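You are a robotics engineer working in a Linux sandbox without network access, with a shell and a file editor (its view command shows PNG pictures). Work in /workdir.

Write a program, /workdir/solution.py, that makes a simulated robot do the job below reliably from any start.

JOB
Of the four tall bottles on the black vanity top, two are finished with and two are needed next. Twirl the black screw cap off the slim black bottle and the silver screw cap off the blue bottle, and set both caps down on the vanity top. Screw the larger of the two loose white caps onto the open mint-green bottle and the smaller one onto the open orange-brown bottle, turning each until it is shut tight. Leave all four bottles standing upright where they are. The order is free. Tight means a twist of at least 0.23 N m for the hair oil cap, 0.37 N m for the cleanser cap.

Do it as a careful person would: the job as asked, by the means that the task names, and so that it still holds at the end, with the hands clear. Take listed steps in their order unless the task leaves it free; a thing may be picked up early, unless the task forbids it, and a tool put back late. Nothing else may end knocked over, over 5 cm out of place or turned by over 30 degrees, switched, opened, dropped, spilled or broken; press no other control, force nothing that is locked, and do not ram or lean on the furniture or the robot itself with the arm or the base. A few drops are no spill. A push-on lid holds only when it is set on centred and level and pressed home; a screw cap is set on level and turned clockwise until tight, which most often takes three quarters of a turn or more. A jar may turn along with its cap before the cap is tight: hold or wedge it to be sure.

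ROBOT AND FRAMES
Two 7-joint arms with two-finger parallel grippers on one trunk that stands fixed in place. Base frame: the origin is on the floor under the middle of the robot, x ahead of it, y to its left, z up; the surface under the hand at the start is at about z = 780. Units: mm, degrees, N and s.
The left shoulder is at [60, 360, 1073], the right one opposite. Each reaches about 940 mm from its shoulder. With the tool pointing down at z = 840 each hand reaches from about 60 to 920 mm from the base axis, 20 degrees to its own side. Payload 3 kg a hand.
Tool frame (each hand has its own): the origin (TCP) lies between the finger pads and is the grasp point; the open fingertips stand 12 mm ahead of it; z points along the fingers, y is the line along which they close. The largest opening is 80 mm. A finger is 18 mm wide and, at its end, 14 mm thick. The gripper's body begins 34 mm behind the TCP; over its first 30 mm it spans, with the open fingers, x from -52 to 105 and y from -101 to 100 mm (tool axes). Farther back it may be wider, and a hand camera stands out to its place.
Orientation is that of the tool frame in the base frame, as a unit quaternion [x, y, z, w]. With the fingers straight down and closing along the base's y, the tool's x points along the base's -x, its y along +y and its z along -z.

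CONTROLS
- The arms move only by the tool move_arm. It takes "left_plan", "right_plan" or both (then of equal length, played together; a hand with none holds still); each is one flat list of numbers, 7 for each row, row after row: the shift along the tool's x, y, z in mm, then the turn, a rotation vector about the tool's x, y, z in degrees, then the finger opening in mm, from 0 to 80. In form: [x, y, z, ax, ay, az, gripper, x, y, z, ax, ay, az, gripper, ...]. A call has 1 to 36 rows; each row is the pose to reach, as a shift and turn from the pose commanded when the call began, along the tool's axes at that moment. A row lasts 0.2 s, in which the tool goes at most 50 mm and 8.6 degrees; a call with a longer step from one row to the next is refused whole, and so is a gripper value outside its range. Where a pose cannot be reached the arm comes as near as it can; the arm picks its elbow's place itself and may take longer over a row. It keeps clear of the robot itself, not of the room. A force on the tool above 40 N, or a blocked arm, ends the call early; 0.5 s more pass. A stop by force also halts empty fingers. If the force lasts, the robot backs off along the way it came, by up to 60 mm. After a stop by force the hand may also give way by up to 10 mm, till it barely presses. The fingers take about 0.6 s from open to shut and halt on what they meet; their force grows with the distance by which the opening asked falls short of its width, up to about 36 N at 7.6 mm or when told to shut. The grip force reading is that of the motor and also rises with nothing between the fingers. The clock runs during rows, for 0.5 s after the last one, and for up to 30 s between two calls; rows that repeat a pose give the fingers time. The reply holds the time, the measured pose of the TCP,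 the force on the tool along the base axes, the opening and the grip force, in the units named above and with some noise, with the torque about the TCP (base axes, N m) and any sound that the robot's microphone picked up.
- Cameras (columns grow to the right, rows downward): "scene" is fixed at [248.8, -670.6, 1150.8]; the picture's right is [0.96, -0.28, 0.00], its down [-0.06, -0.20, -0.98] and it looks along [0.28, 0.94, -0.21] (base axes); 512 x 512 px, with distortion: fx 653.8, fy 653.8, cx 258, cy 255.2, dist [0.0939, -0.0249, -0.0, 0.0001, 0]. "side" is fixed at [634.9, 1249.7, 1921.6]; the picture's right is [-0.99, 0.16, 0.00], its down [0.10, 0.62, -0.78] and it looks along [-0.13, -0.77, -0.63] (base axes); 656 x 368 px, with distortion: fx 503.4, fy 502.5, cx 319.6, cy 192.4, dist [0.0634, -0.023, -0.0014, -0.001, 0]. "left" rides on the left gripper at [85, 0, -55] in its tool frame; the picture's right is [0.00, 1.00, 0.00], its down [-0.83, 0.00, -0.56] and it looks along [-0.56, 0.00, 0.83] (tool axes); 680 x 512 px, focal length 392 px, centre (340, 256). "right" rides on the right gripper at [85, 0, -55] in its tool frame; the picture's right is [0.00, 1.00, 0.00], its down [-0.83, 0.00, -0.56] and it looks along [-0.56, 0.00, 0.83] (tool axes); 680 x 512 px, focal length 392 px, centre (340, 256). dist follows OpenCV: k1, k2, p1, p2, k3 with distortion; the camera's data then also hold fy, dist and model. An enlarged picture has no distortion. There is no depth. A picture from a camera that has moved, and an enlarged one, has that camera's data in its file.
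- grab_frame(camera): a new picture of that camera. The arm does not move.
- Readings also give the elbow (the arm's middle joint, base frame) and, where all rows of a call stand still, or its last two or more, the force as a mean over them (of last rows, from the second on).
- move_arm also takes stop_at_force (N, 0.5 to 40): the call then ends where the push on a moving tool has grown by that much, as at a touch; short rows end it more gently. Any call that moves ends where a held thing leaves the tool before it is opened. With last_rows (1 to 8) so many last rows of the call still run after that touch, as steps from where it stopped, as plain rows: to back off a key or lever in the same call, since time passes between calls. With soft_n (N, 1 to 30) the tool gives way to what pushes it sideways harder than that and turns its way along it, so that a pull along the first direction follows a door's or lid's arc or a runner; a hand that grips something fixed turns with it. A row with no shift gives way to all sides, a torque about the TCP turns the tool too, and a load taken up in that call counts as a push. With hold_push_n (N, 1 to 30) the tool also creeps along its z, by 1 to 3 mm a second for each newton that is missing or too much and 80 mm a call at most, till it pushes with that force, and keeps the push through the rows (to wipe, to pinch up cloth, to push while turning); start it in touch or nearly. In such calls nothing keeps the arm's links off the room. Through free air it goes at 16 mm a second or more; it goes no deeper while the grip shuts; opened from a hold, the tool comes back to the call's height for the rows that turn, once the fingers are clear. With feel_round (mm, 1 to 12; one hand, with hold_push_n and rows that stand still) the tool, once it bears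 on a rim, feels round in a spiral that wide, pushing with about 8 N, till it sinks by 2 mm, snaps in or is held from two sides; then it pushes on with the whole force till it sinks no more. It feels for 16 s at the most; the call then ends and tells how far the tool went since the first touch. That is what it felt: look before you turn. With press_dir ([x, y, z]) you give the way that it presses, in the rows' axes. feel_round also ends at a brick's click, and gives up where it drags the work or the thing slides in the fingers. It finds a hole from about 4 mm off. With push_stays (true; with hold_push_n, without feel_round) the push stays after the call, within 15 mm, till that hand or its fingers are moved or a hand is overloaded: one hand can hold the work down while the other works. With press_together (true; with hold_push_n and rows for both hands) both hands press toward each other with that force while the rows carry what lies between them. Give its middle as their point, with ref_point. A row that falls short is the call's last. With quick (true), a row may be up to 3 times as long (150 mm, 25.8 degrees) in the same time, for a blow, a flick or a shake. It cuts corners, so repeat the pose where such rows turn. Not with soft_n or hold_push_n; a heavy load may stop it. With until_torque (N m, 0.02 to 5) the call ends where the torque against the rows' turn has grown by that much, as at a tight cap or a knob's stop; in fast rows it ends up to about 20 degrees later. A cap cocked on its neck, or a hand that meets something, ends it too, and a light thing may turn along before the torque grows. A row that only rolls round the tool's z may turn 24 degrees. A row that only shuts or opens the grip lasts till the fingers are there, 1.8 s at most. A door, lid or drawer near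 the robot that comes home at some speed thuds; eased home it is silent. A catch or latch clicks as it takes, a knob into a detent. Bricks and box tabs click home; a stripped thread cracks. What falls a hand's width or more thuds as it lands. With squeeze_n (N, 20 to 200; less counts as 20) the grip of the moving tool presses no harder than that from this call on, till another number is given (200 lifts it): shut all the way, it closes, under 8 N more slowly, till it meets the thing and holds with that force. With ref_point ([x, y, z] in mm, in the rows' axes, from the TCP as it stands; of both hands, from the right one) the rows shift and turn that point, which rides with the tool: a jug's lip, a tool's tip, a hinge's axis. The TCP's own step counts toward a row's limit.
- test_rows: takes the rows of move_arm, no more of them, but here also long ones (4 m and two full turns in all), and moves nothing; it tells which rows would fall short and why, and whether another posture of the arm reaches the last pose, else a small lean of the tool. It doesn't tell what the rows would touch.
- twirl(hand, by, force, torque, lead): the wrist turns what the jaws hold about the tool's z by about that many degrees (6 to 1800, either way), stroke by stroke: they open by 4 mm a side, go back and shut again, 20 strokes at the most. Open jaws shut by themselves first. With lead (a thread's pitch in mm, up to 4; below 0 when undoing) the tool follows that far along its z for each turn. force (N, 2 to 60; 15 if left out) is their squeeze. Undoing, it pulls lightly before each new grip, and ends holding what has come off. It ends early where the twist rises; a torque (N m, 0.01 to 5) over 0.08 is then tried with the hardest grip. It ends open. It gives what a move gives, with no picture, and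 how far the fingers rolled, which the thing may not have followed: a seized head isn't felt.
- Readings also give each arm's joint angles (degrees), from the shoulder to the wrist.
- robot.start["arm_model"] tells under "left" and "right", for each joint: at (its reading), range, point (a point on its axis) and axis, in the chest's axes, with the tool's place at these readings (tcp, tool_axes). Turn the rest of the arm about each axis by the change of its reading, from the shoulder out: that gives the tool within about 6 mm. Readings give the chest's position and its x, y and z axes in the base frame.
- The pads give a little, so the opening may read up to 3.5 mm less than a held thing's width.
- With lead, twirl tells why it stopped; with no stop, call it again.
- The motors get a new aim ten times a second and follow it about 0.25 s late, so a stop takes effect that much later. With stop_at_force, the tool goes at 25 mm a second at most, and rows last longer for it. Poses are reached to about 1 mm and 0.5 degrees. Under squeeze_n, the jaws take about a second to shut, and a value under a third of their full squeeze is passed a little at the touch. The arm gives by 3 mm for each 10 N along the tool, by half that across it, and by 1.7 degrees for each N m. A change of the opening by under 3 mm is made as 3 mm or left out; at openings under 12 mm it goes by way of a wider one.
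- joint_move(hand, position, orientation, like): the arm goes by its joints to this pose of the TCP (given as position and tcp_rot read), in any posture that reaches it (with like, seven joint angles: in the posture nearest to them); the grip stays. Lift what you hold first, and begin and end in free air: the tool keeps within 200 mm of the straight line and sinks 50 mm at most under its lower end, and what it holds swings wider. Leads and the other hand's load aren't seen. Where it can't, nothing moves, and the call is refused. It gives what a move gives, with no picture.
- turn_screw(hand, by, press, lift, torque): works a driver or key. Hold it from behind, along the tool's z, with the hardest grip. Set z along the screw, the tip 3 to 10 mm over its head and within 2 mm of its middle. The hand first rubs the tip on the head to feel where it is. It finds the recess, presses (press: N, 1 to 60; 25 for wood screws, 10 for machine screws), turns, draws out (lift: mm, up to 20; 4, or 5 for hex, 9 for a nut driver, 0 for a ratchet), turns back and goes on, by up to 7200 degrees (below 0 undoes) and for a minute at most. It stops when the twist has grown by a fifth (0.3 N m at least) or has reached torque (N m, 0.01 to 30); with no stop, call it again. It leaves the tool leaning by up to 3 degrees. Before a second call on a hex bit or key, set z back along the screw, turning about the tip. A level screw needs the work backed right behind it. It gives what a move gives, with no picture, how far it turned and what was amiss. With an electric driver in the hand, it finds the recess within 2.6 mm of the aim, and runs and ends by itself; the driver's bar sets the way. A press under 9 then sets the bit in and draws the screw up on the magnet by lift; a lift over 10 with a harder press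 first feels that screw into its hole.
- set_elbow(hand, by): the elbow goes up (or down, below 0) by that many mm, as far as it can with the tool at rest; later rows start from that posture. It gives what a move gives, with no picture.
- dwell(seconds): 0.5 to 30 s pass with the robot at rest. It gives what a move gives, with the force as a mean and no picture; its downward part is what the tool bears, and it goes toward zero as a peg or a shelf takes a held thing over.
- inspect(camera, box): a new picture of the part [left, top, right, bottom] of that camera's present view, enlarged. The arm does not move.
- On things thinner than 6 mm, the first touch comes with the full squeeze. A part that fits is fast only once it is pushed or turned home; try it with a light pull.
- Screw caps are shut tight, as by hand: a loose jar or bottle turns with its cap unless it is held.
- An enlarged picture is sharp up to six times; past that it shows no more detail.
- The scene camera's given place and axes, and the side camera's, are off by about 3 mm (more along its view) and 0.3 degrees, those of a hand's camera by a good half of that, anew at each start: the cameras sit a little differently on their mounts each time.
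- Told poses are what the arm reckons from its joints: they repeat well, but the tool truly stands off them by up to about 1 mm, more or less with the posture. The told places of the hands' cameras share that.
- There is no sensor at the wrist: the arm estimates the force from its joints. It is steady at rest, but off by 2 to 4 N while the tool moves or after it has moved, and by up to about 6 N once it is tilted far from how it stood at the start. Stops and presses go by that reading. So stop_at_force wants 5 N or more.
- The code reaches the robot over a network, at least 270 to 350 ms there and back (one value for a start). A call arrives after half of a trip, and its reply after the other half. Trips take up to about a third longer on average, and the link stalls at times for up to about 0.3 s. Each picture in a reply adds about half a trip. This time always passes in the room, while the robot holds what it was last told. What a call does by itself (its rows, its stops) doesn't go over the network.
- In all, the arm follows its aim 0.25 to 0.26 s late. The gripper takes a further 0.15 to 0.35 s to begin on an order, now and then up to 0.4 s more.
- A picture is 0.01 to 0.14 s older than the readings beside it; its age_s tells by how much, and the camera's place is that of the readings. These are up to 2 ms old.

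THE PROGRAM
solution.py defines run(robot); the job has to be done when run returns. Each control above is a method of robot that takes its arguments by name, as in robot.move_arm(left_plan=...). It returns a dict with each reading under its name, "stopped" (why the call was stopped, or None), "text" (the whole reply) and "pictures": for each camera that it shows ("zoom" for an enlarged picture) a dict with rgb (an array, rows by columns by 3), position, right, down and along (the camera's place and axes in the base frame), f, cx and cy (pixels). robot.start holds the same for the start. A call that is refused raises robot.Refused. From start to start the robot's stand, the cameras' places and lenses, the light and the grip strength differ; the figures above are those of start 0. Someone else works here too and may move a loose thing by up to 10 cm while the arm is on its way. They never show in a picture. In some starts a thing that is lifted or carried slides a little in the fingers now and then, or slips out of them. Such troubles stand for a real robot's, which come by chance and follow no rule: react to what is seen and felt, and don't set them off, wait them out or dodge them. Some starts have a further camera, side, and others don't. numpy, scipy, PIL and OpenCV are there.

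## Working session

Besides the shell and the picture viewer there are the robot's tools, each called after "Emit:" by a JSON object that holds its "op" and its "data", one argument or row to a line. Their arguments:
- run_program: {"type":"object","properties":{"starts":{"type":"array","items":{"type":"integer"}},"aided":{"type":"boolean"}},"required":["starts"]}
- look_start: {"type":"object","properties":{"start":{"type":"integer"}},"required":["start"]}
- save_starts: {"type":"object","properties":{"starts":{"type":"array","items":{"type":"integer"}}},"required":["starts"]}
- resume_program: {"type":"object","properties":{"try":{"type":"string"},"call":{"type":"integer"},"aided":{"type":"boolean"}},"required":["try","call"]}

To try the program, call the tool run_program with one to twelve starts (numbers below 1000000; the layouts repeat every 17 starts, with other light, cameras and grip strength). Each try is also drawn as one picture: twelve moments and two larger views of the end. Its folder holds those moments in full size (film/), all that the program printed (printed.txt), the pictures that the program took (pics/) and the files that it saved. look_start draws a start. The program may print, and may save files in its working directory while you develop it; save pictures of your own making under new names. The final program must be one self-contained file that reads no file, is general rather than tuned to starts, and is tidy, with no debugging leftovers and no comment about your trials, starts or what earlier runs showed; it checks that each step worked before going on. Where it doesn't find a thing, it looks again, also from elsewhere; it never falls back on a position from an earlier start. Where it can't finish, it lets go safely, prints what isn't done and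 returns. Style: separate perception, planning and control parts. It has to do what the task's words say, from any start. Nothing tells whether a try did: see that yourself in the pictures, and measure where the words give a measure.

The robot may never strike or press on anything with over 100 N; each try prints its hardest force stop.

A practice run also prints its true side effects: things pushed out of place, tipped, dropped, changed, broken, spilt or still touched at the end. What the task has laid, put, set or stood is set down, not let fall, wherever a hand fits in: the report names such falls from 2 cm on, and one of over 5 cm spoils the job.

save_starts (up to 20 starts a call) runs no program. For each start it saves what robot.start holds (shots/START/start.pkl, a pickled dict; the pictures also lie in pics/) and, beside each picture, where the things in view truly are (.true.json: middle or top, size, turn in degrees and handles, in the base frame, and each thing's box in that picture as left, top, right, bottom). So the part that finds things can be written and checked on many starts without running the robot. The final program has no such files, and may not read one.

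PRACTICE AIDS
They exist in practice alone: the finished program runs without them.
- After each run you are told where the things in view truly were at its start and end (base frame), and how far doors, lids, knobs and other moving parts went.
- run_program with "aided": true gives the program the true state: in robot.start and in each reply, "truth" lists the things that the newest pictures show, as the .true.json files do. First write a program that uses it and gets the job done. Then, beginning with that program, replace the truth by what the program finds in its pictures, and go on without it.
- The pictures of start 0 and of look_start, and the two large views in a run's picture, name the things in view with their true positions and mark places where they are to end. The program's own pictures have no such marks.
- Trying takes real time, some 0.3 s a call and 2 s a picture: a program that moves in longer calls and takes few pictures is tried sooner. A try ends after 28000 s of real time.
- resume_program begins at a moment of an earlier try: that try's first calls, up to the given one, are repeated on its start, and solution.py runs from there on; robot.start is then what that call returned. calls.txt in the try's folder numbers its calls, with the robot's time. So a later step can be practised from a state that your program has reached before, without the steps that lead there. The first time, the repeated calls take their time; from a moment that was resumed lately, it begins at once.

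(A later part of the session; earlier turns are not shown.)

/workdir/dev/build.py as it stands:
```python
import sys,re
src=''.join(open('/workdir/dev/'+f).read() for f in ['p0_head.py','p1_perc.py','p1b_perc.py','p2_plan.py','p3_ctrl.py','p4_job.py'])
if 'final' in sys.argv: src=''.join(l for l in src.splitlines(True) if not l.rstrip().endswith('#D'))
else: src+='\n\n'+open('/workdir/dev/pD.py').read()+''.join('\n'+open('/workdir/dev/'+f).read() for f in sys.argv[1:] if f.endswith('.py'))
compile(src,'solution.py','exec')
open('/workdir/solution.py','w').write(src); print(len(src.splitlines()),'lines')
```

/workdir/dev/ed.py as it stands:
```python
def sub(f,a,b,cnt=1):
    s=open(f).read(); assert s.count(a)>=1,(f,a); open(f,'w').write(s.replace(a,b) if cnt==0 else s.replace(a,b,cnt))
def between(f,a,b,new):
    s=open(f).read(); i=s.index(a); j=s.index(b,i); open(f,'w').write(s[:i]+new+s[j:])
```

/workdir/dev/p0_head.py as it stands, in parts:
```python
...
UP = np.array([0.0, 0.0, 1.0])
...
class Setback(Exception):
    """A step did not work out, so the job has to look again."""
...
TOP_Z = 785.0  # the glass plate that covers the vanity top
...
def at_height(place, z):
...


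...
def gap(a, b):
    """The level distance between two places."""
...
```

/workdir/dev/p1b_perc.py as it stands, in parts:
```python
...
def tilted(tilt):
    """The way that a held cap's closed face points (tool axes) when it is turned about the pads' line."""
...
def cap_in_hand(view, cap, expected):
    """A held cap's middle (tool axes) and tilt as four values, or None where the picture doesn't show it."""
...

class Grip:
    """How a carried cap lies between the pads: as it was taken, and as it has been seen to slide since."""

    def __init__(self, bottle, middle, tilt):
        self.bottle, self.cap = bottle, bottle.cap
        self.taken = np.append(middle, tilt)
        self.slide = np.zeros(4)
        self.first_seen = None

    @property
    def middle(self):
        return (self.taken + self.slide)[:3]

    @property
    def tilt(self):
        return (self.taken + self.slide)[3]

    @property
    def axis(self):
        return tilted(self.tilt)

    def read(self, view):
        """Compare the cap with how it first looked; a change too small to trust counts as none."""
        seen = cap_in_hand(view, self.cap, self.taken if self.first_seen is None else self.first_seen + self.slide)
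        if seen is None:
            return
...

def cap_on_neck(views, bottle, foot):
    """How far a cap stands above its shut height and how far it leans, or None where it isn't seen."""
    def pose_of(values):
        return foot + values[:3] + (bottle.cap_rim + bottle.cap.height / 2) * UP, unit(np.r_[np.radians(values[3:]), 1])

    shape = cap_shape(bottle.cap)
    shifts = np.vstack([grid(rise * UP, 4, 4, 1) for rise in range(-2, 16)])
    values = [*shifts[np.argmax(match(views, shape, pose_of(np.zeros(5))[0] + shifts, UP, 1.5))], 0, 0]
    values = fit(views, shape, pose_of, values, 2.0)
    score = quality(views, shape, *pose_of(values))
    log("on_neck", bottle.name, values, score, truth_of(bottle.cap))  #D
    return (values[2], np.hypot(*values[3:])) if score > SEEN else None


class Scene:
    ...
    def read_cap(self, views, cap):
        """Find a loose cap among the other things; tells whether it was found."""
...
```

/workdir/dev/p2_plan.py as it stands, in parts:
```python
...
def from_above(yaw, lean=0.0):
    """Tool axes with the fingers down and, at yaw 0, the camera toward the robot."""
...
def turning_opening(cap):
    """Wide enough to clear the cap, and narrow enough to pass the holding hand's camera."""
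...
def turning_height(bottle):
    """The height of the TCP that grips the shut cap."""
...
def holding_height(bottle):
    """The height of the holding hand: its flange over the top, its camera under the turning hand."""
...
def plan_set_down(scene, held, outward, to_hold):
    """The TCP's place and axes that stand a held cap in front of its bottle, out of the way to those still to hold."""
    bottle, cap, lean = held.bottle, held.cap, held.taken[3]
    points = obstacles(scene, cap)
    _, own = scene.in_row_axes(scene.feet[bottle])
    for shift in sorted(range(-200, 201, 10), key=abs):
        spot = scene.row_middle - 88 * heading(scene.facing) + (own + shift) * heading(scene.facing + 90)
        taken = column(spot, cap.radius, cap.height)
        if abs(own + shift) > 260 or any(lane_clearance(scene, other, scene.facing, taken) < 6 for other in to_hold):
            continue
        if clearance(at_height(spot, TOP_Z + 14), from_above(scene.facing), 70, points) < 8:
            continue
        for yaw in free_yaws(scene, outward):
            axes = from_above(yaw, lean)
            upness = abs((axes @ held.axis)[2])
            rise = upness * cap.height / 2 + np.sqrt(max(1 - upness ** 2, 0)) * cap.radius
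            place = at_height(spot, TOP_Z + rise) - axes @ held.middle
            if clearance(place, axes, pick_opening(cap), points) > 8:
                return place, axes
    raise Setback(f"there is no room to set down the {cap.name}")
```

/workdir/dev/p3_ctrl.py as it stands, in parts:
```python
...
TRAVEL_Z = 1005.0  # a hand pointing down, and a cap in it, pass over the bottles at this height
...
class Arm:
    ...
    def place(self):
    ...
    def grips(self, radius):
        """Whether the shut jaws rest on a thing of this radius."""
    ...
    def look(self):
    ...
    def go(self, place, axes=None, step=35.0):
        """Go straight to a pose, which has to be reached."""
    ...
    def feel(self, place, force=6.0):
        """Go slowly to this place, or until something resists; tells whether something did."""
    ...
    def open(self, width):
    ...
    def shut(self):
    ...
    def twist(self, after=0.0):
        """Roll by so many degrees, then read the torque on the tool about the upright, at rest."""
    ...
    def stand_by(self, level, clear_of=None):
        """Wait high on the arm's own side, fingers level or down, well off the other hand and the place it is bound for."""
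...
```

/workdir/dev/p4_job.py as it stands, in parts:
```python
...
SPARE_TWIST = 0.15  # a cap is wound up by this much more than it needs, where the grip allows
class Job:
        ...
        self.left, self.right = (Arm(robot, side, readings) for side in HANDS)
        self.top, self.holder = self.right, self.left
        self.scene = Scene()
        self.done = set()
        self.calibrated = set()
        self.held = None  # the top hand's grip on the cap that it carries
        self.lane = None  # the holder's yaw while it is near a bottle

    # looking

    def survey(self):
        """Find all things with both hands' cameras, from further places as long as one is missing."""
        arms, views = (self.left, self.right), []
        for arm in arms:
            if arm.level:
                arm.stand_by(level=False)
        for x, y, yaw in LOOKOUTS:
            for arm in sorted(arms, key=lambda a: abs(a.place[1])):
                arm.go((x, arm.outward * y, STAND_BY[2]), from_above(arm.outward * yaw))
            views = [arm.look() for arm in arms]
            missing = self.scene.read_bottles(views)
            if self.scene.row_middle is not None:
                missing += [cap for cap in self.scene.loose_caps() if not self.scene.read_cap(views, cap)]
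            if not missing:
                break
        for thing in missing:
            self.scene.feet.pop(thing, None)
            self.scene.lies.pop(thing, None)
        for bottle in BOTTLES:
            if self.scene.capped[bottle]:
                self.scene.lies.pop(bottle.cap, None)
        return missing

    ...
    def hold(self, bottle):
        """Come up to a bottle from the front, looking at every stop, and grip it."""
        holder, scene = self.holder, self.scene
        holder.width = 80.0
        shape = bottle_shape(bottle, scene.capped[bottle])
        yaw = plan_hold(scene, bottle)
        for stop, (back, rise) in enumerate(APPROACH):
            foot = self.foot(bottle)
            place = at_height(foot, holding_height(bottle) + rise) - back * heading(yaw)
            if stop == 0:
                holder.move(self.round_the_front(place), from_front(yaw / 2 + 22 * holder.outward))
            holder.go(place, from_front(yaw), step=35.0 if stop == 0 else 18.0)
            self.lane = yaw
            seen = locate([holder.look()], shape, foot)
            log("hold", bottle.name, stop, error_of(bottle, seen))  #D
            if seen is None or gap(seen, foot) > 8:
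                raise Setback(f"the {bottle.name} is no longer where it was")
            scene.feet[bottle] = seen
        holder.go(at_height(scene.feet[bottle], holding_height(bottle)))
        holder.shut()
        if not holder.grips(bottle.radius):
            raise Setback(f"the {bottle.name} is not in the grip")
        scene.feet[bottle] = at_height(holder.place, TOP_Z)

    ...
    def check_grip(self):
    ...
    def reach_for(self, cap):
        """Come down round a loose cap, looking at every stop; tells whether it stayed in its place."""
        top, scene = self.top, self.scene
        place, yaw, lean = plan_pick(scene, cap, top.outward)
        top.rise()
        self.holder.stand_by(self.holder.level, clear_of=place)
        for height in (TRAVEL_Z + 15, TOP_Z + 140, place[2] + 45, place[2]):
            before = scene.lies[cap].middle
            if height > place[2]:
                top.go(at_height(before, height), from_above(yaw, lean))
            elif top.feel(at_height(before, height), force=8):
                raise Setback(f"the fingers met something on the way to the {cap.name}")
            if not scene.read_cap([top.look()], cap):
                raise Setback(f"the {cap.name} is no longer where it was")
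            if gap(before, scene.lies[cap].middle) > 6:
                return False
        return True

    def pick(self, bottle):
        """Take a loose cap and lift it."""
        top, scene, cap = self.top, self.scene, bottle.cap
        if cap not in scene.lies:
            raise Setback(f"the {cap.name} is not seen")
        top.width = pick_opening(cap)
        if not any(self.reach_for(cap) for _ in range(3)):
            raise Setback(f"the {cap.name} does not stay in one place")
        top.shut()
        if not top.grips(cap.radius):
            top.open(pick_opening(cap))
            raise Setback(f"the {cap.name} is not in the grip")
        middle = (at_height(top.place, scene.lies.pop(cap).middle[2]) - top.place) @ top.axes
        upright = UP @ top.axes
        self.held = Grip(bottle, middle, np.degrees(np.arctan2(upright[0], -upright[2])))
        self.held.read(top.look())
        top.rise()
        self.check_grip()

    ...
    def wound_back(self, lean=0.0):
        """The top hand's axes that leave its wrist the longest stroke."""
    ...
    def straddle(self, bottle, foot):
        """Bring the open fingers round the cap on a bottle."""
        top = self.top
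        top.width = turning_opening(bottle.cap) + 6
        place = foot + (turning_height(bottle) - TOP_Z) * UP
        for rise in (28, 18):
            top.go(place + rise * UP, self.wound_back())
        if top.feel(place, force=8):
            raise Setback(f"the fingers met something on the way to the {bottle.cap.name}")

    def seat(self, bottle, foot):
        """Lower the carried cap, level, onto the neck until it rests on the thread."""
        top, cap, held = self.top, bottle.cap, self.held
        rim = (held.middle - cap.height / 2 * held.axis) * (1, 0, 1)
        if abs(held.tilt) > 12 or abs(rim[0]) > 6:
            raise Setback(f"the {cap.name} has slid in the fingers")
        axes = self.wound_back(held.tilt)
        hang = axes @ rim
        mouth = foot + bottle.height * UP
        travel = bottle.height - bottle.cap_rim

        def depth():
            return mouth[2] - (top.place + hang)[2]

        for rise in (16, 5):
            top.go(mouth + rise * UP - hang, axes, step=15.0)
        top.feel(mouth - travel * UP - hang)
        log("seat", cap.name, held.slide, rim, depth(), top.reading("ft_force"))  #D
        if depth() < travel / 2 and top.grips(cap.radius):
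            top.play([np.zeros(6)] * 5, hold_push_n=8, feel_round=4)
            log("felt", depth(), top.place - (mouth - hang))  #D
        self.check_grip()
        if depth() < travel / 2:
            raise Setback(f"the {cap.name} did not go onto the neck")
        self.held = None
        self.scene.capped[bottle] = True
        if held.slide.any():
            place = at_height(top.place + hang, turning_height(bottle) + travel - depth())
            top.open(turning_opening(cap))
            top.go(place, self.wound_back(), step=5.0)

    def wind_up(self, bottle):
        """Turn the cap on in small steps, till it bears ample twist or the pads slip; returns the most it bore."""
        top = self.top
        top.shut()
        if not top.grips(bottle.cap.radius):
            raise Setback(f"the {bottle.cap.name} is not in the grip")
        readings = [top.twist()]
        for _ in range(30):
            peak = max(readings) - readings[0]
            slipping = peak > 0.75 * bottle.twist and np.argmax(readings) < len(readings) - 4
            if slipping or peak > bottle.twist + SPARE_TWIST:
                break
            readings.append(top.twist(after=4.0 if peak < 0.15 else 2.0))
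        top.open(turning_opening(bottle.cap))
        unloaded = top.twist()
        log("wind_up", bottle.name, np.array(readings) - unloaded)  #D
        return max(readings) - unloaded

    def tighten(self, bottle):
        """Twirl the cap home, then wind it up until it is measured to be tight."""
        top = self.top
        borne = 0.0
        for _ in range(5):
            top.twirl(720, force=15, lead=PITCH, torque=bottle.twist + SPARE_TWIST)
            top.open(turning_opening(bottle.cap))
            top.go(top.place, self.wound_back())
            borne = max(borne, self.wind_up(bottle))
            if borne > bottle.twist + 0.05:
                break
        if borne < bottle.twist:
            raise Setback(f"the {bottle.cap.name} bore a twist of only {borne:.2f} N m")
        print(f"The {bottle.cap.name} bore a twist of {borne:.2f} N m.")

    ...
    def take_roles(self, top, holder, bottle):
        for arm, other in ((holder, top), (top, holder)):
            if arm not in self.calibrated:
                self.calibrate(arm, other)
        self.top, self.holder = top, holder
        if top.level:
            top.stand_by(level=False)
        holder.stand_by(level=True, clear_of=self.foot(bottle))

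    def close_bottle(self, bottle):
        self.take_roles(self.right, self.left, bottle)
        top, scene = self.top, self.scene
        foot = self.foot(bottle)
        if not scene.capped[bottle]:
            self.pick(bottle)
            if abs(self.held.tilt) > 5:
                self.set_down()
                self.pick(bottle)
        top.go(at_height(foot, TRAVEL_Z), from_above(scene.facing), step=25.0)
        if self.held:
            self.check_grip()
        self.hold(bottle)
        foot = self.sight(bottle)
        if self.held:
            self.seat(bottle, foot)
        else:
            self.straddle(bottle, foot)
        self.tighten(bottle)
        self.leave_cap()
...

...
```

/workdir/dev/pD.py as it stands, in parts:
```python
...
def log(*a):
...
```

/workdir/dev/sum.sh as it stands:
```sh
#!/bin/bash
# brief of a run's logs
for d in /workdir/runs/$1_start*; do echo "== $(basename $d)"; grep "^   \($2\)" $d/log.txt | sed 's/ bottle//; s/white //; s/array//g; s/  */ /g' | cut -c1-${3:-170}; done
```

```bash
cd /workdir && dev/sum.sh 018 'calibrate\|on_neck\|wind_up\|seat\|felt\|CLINGS\|sight\|slide \[.*[1-9]' 140; grep -m1 -B5 SETBACK runs/018_start6/log.txt | cut -c1-170; grep -h -A1 "'twirl', 'tighten'" runs/018_start*/log.txt | grep rolled | cut -c1-110
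```

```text
== 018_start1
 calibrate left [-2.17 -0.87 3.61 0.19 0.04 -0.12] 0.73 [ 0.44 -0.15]
 calibrate right [ 0.65 -0.28 -4.05 0.09 0.12 -0.15] 0.71 [ 0.6 -0.28]
 slide [-0.28 -0. 0.53 -1.36] [0. 0. 0. 0.]
 sight green [ 0.55 0.26 -74. ] [-0.1 -0.06 -0.06 0. -0. 0. ] 0.47 [0.65 0.06]
 seat large cap [0. 0. 0. 0.] [ 0.06 0. 26.2 ] 0.2 [-2.6 -1.1 1.5]
 felt 15.3 [ -1.55 1.44 -15.3 ]
 wind_up green [-0.23 -0.05 0.2 0.31]
 wind_up green [-0.09 0.19 0.18 0.24 0.28 0.31 0.33 0.42 0.41 0.26 0.33 0.29]
 on_neck green [ 0.38 -0.02 1.08 0.88 0.05] 0.73 ([605.0, -146.0, 937.0], 0)
 slide [-1.94 -0. 1.92 1.72] [-1.94 -0. 1.92 1.72]
 sight orange [ 3.45 -0.04 -63. ] [-0.11 -0.17 -0.05 0. -0. 0. ] 0.61 [0.35 0.46]
 seat small cap [-1.94 -0. 1.92 1.72] [-2.16 -0. 16.91] 2.17 [-1.4 0.4 3.3]
 felt 10.37 [ -2.93 3.11 -10.37]
 wind_up orange [-0.02 0.28 0.38]
 on_neck orange [0.65 0.57 0.2 1.66 0.4 ] 0.75 ([595.0, -275.0, 924.0], 0)
 sight black [ 0.35 0.31 -75.8 ] [ 0.31 0.23 0.2 -0. 0. -0. ] 0.78 [-0.65 -0.29]
 sight blue [ -0.78 0.52 -61.7 ] [ 0.27 0.07 0.24 0. 0. -0. ] 0.81 [-0.38 0.32]
== 018_start2
 calibrate left [-1.02 1.15 -1.07 -0.07 0.03 -0.07] 0.74 [0.12 0.73]
 calibrate right [ 0.14 0.66 -0.25 0.01 0.05 -0.05] 0.72 [-0.14 0.84]
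 slide [-0.15 -0. -0.01 -1.05] [0. 0. 0. 0.]
 sight green [ 2.9 -0.3 -75.6] [ 0.01 -0.07 -0. 0. 0. 0. ] 0.47 [0. 0.6]
 seat large cap [0. 0. 0. 0.] [ 0. 0. 26.] 15.3 [-0.7 0.4 2.9]
 wind_up green [-0.09 0.43 0.43 0.48]
 on_neck green [ 0.31 -0.29 0.58 1.36 -0.19] 0.73 ([585.0, -145.0, 937.0], 0)
 slide [-0.66 0. 0.32 1.11] [0. 0. 0. 0.]
 sight orange [ 3.53 -0.49 -64.2 ] [ 0.01 0. 0.07 -0. -0. -0. ] 0.56 [-0.17 0.31]
 seat small cap [0. 0. 0. 0.] [-0. -0. 14.3] -0.1 [-1. -0.3 3.3]
 felt 8.0 [-2.23 1.09 -8. ]
 wind_up orange [0.02 0.21 0.29 0.48]
 on_neck orange [-0.72 0.57 0.41 1.13 0.93] 0.71 ([569.0, -274.0, 924.0], 1)
 sight black [ -0.09 0.55 -75.5 ] [ 0.22 0.1 0.12 0. 0. -0. ] 0.78 [0.01 0.35]
 sight blue [ -0.22 0.45 -61. ] [ 0.24 -0.17 0.23 0. 0. 0. ] 0.8 [0.18 0.25]
== 018_start6
 calibrate left [ 0.79 1.6 -0.5 0.01 0.13 0.05] 0.75 [-0.01 0.1 ]
 calibrate right [-2.76 -1.33 -0.21 0.03 0.11 -0. ] 0.73 [-0.36 0.24]
 slide [ 0.2 -0. -0.02 -1.87] [0. 0. 0. 0.]
 sight green [ 2.15 0.45 -75.7 ] [-0.01 -0.15 -0.02 0. 0. 0. ] 0.51 [-0.15 0.55]
 seat large cap [0. 0. 0. 0.] [-0.1 -0. 26.1] 0.4 [ 0.5 -0.6 -2. ]
 felt 15.3 [ -0.45 0.65 -15.3 ]
 wind_up green [0.06 0.53 0.48 0.42 0.38 0.42]
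 on_neck green [3.2 0.71 0.89 3.37 0.63] 0.68 ([575.0, 13.0, 937.0], 2)
 slide [-0.35 -0. 0.42 0.59] [0. 0. 0. 0.]
 sight orange [ 1.31 0.69 -64.4 ] [-0.1 -0.22 -0. 0. -0. 0. ] 0.62 [0.11 0.89]
 seat small cap [0. 0. 0. 0.] [-0. 0. 14.7] 8.0 [-0.7 -0.9 -1.1]
 wind_up orange [0.18 0.41 0.55 0.52 0.49 0.48 0.44]
 on_neck orange [ 0.59 -0.28 0.13 1.92 0.41] 0.67 ([584.0, -118.0, 924.0], 0)
 sight black [ 0.73 0.18 -74.6 ] [ 0.2 0.28 0.12 -0. 0. -0. ] 0.74 [-0.17 -0.02]
 sight blue [ -0.9 -0.39 -61.1 ] [ 0.23 0.2 0.24 0. 0. -0. ] 0.72 [ 0.3 -0.09]
# 30 ['calibrate', 'take_roles'] move_arm right {}  [ 512.4    6.7 1131. ] o 80.0 0.1 F [ 1. -0. -2.] Tz 0.01 q [105.  -2.  71.  40.] t 60.1
   calibrate right [-2.76 -1.33 -0.21  0.03  0.11 -0.  ] 0.73 [-0.36  0.24]
# 31 ['stand_by', 'take_roles'] move_arm left {}  [ 524.4  332.7 1130.4] o 80.0 0.0 F [-3. -0. -0.] Tz 0.13 q [127.   4.  70.   0.] t 61.5
# 32 ['stand_by', 'take_roles'] move_arm left {}  [ 523.1  331.5 1129.7] o 80.0 0.0 F [ 3.  2. -3.] Tz 0.24 q [133. -51.  77.  -5.] t 64.5
# 33 ['stand_by', 'take_roles'] move_arm left {}  [ 522.9  331.6 1129.7] o 80.0 0.0 F [ 3.  1. -3.] Tz 0.29 q [133. -51.  77.  -5.] t 65.5
   SETBACK the left arm did not reach its pose
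   fingers rolled: 441.0 | strokes: 5 | stopped: the twist at the wrist rose to the torque asked for
   fingers rolled: 316.0 | strokes: 4 | stopped: the twist at the wrist rose to the torque asked for
   fingers rolled: 269.0 | strokes: 4 | stopped: the twist at the wrist rose to the torque asked for
   fingers rolled: 273.0 | strokes: 4 | stopped: the twist at the wrist rose to the torque asked for
   fingers rolled: 260.0 | strokes: 4 | stopped: the twist at the wrist rose to the torque asked for
   fingers rolled: 404.0 | strokes: 5 | stopped: the twist at the wrist rose to the torque asked for
   fingers rolled: 260.0 | strokes: 4 | stopped: the twist at the wrist rose to the torque asked for
```

View /workdir/runs/018_start6/film.png

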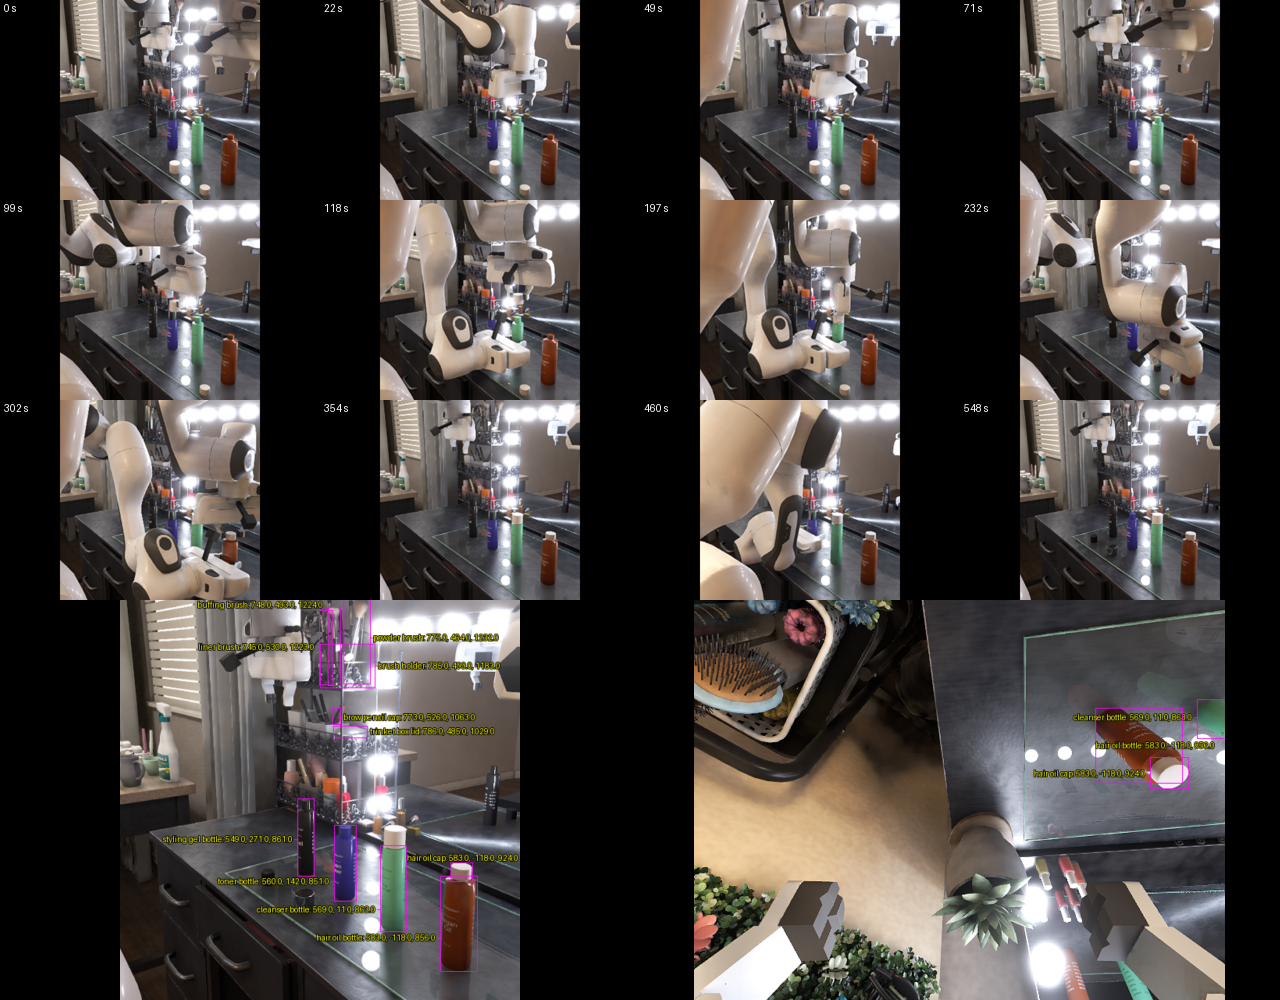

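```bash
cd /workdir && for s in 1 2 6; do echo == $s; grep "^   \(cap .*white\|in_hand .*white\|hold\)" runs/018_start$s/log.txt | sed 's/ bottle//; s/white //; s/array//g; s/  */ /g' | awk '/in_hand/{sub(/\] [0-9.]+ \[.*\] [0-9.]+ \(/,"] (");print;next}{printf "%s;",$0}' | sed 's/cap large cap/L/g; s/cap small cap/S/g; s/hold //g' | cut -c1-420; echo; done
```

```text
== 1
 L [-1.54 0.15]; S [0.5 1.78]; L [ 0.05 -0.06]; L [ 0.17 -0.16]; L [ 0.58 -0.2 ]; L [ 1.23 -0.15]; in_hand large cap [ 2.08 0.29 10.71 0.46] (([ 1.26, 0.33, 12.2 ]), 0)
 green 0 [ 0.56 -0.5 ]; green 1 [ 0.33 -0.55]; green 2 [ 0.58 -0.48]; green 3 [-0.68 -0.42]; in_hand large cap [ 1.79 0.05 11.24 -0.9 ] (([ 1.84, 0.06, 12.7 ]), 0)
 S [0.63 0.38]; S [0.79 0.36]; S [1.14 0.33]; S [1.71 0.37]; in_hand small cap [ 4.06 0.57 3.92 -2.2 ] (([ 1.69, -0.38, 7. ]), 0)
 orange 0 [ 0.51 -0.46]; orange 1 [-0.13 -0.36]; orange 2 [-0.45 0.27]; orange 3 [-2.98 0.29]; in_hand small cap [ 2.12 0.17 5.84 -0.48] (([1.49, 0.41, 7.3 ]), 0)
 black 0 [ 0.26 -0.25]; black 1 [-0.71 -0.49]; black 2 [-0.19 -0.38]; black 3 [-0.87 -0.28]; blue 0 [-0.69 0.4 ]; blue 1 [-0.68 -0.03]; blue 2 [ 0.05 -0.27]; blue 3 [ 0.06 -0.09];

== 2
 L [ 0.02 -1.04]; S [ 0.01 -0.17]; L [0.29 0.44]; L [0.59 0.38]; L [1.01 0.4 ]; L [1.3 0.12]; in_hand large cap [ 1.14 0.37 11.22 0.47] (([ 1.3 , -0.03, 12. ]), 0)
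 green 0 [-3.13 1.34]; green 1 [-2.89 1.73]; green 2 [-1.55 1.28]; green 3 [-2.72 1.52]; in_hand large cap [ 0.99 0.12 11.21 -0.58] (([ 1.36, -0.08, 12.31]), 0)
 S [-0.23 -0.19]; S [0.18 0.15]; S [0.7 0.15]; S [ 1.39 -0.07]; in_hand small cap [ 2.31 0.14 4.63 -1.63] (([ 1.38, -0.3 , 6.3 ]), 0)
 orange 0 [-2. 0.98]; orange 1 [-2.25 1.05]; orange 2 [-1.54 0.76]; orange 3 [-3.68 1.29]; in_hand small cap [ 1.66 0.18 4.95 -0.51] (([ 1.54, -0.12, 6.2 ]), 0)
 black 0 [ 0.22 -0.38]; black 1 [ 0.21 -0.6 ]; black 2 [ 0.47 -0.27]; black 3 [-0.71 -0.32]; blue 0 [ 0.5 -0.43]; blue 1 [ 0.52 -0.39]; blue 2 [ 0.85 -0.49]; blue 3 [ 0.53 -0.63];

== 6
 L [-0.55 1.41]; S [1.76 0.25]; L [0.31 0.35]; S [0.05 0.86]; L [0.13 0.55]; L [0.5 0.34]; L [0.8 0.11]; L [1.39 0.43]; in_hand large cap [ 0.74 0.16 11.24 1.16] (([ 0.92, -0.74, 12.1 ]), 0)
 green 0 [-0.44 -0.11]; green 1 [0.62 0.1 ]; green 2 [0.21 0.25]; green 3 [-2.03 -0.01]; in_hand large cap [ 0.94 -0.08 11.22 -0.72] (([ 1.95, 0.11, 12.1 ]), 0)
 S [-0.07 0.82]; S [-0.28 0.93]; S [0.41 0.99]; S [0.35 0.75]; in_hand small cap [ 1.33 0.19 5.34 -1.33] (([ 0.27, -0.75, 6.7 ]), 0)
 orange 0 [0.86 0.48]; orange 1 [0.54 0.71]; orange 2 [0.77 0.81]; orange 3 [-1.1 0.57]; in_hand small cap [ 0.97 -0.11 5.76 -0.74] (([0.69, 0.23, 6.5 ]), 0)
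 black 0 [-0.27 0.23]; black 1 [-0.43 -0.02]; black 2 [0.31 0.24]; black 3 [-0.53 -0.11]; blue 0 [0.56 0.85]; blue 1 [0.38 0.72]; blue 2 [1.42 0.7 ]; blue 3 [1.01 0.84];
```

```bash
cd /workdir/dev && python3 - <<'E'
from ed import *
f='p1b_perc.py'
between(f,'class Grip:','def cap_on_neck','''class Grip:
    """How a carried cap lies between the pads: its middle (tool axes) and its tilt."""

    def __init__(self, bottle, middle, lean):
        self.bottle, self.cap = bottle, bottle.cap
        self.middle, self.tilt = middle, lean
        self.lean = lean  # that of the hand when it took the cap

    def read(self, view):
        """See how the cap lies now; changes of depth and tilt too small to trust count as none."""
        before = np.append(self.middle, self.tilt)
        seen = cap_in_hand(view, self.cap, before)
        if seen is not None:
            now = np.where(np.abs(seen - before) > (0, np.inf, 2.5, 3), seen, before)
            self.middle, self.tilt = now[:3], now[3]


''')
f='p2_plan.py'
sub(f,'held.taken[3]','held.lean')
sub(f,'(axes @ held.axis)','(axes @ tilted(held.tilt))')
f='p4_job.py'
between(f,'        for height in (TRAVEL_Z + 15','    def pick','''        for stop, height in enumerate((TRAVEL_Z + 15, TOP_Z + 140, place[2] + 35, place[2])):
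            before = scene.lies[cap]
            if height > place[2]:
                top.go(at_height(before.middle, height), from_above(yaw, lean))
            elif top.feel(at_height(before.middle, height), force=8):
                raise Setback(f"the fingers met something on the way to the {cap.name}")
            if not scene.read_cap([top.look()], cap):
                raise Setback(f"the {cap.name} is no longer where it was")
            if gap(before.middle, scene.lies[cap].middle) > (4 if stop else 8):
                return False
            if stop:
                scene.lies[cap] = before  # the steepest view measures best
        return True

''')
between(f,'        middle = (at_height(top.place, scene.lies.pop','        top.rise()\n        self.check_grip()','''        middle = (scene.lies.pop(cap).middle - top.place) @ top.axes * (1, 0, 1)
        upright = UP @ top.axes
        self.held = Grip(bottle, middle, np.degrees(np.arctan2(upright[0], -upright[2])))
''')
sub(f,'(held.middle - cap.height / 2 * held.axis) * (1, 0, 1)','held.middle - cap.height / 2 * tilted(held.tilt)')
sub(f,'cap.name, held.slide, rim','cap.name, held.tilt, rim')
between(f,'        if held.slide.any():','    def wind_up','''        place = at_height(foot, turning_height(bottle) + travel - depth())
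        if gap(top.place, foot) > 1.5 or abs(top.place[2] - place[2]) > 2 or abs(held.tilt) > 2:
            top.open(turning_opening(cap))
            for rise in (4, 0):
                top.go(place + rise * UP, self.wound_back(), step=5.0)

''')
between(f,'        top = self.top\n        top.shut()\n        if not top.grips(bottle.cap.radius):\n            raise Setback(f"the {bottle.cap.name} is not in the grip")\n        readings','    def tighten','''        top = self.top
        top.open(turning_opening(bottle.cap))
        top.go(top.place, self.wound_back())
        zero = top.twist(after=3.0)
        top.shut()
        if not top.grips(bottle.cap.radius):
            raise Setback(f"the {bottle.cap.name} is not in the grip")
        readings = [zero]
        for _ in range(30):
            peak = max(readings) - zero
            slipping = peak > 0.75 * bottle.twist and np.argmax(readings) < len(readings) - 5
            if slipping or peak > bottle.twist + SPARE_TWIST:
                break
            readings.append(top.twist(after=3.0 if peak < 0.15 else 1.5))
        top.open(turning_opening(bottle.cap))
        unloaded = top.twist()
        log("wind_up", bottle.name, np.array(readings) - unloaded)  #D
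        return max(readings) - (zero + unloaded) / 2

''')
sub(f,'''            top.open(turning_opening(bottle.cap))
            top.go(top.place, self.wound_back())
            borne =''','''            borne =''')
sub(f,'''        for arm in arms:
            if arm.level:
                arm.stand_by(level=False)
''','''        for arm in arms:
            self.set_posture(arm, level=False)
''')
sub(f,'''    # looking
''','''    def set_posture(self, arm, level):
        """Turn a hand's fingers level or down, with the other arm out of the way of the swing."""
        if arm.level != level:
            other = self.left if arm is self.right else self.right
            other.stand_by(other.level)
            arm.stand_by(level)

    # looking
''')
sub(f,'''        if top.level:
            top.stand_by(level=False)
        holder.stand_by(level=True, clear''','''        self.set_posture(top, level=False)
        self.set_posture(holder, level=True)
        holder.stand_by(level=True, clear''')
sub(f,'''            scene.feet[bottle] = seen
        holder.go(at_height(scene.feet[bottle], holding_height(bottle)))
''','''            if back:
                scene.feet[bottle] = seen
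''')
sub(f,'if abs(self.held.tilt) > 5:','if abs(self.held.lean) > 5:')
E
python3 build.py
```

```text
1293 lines
```

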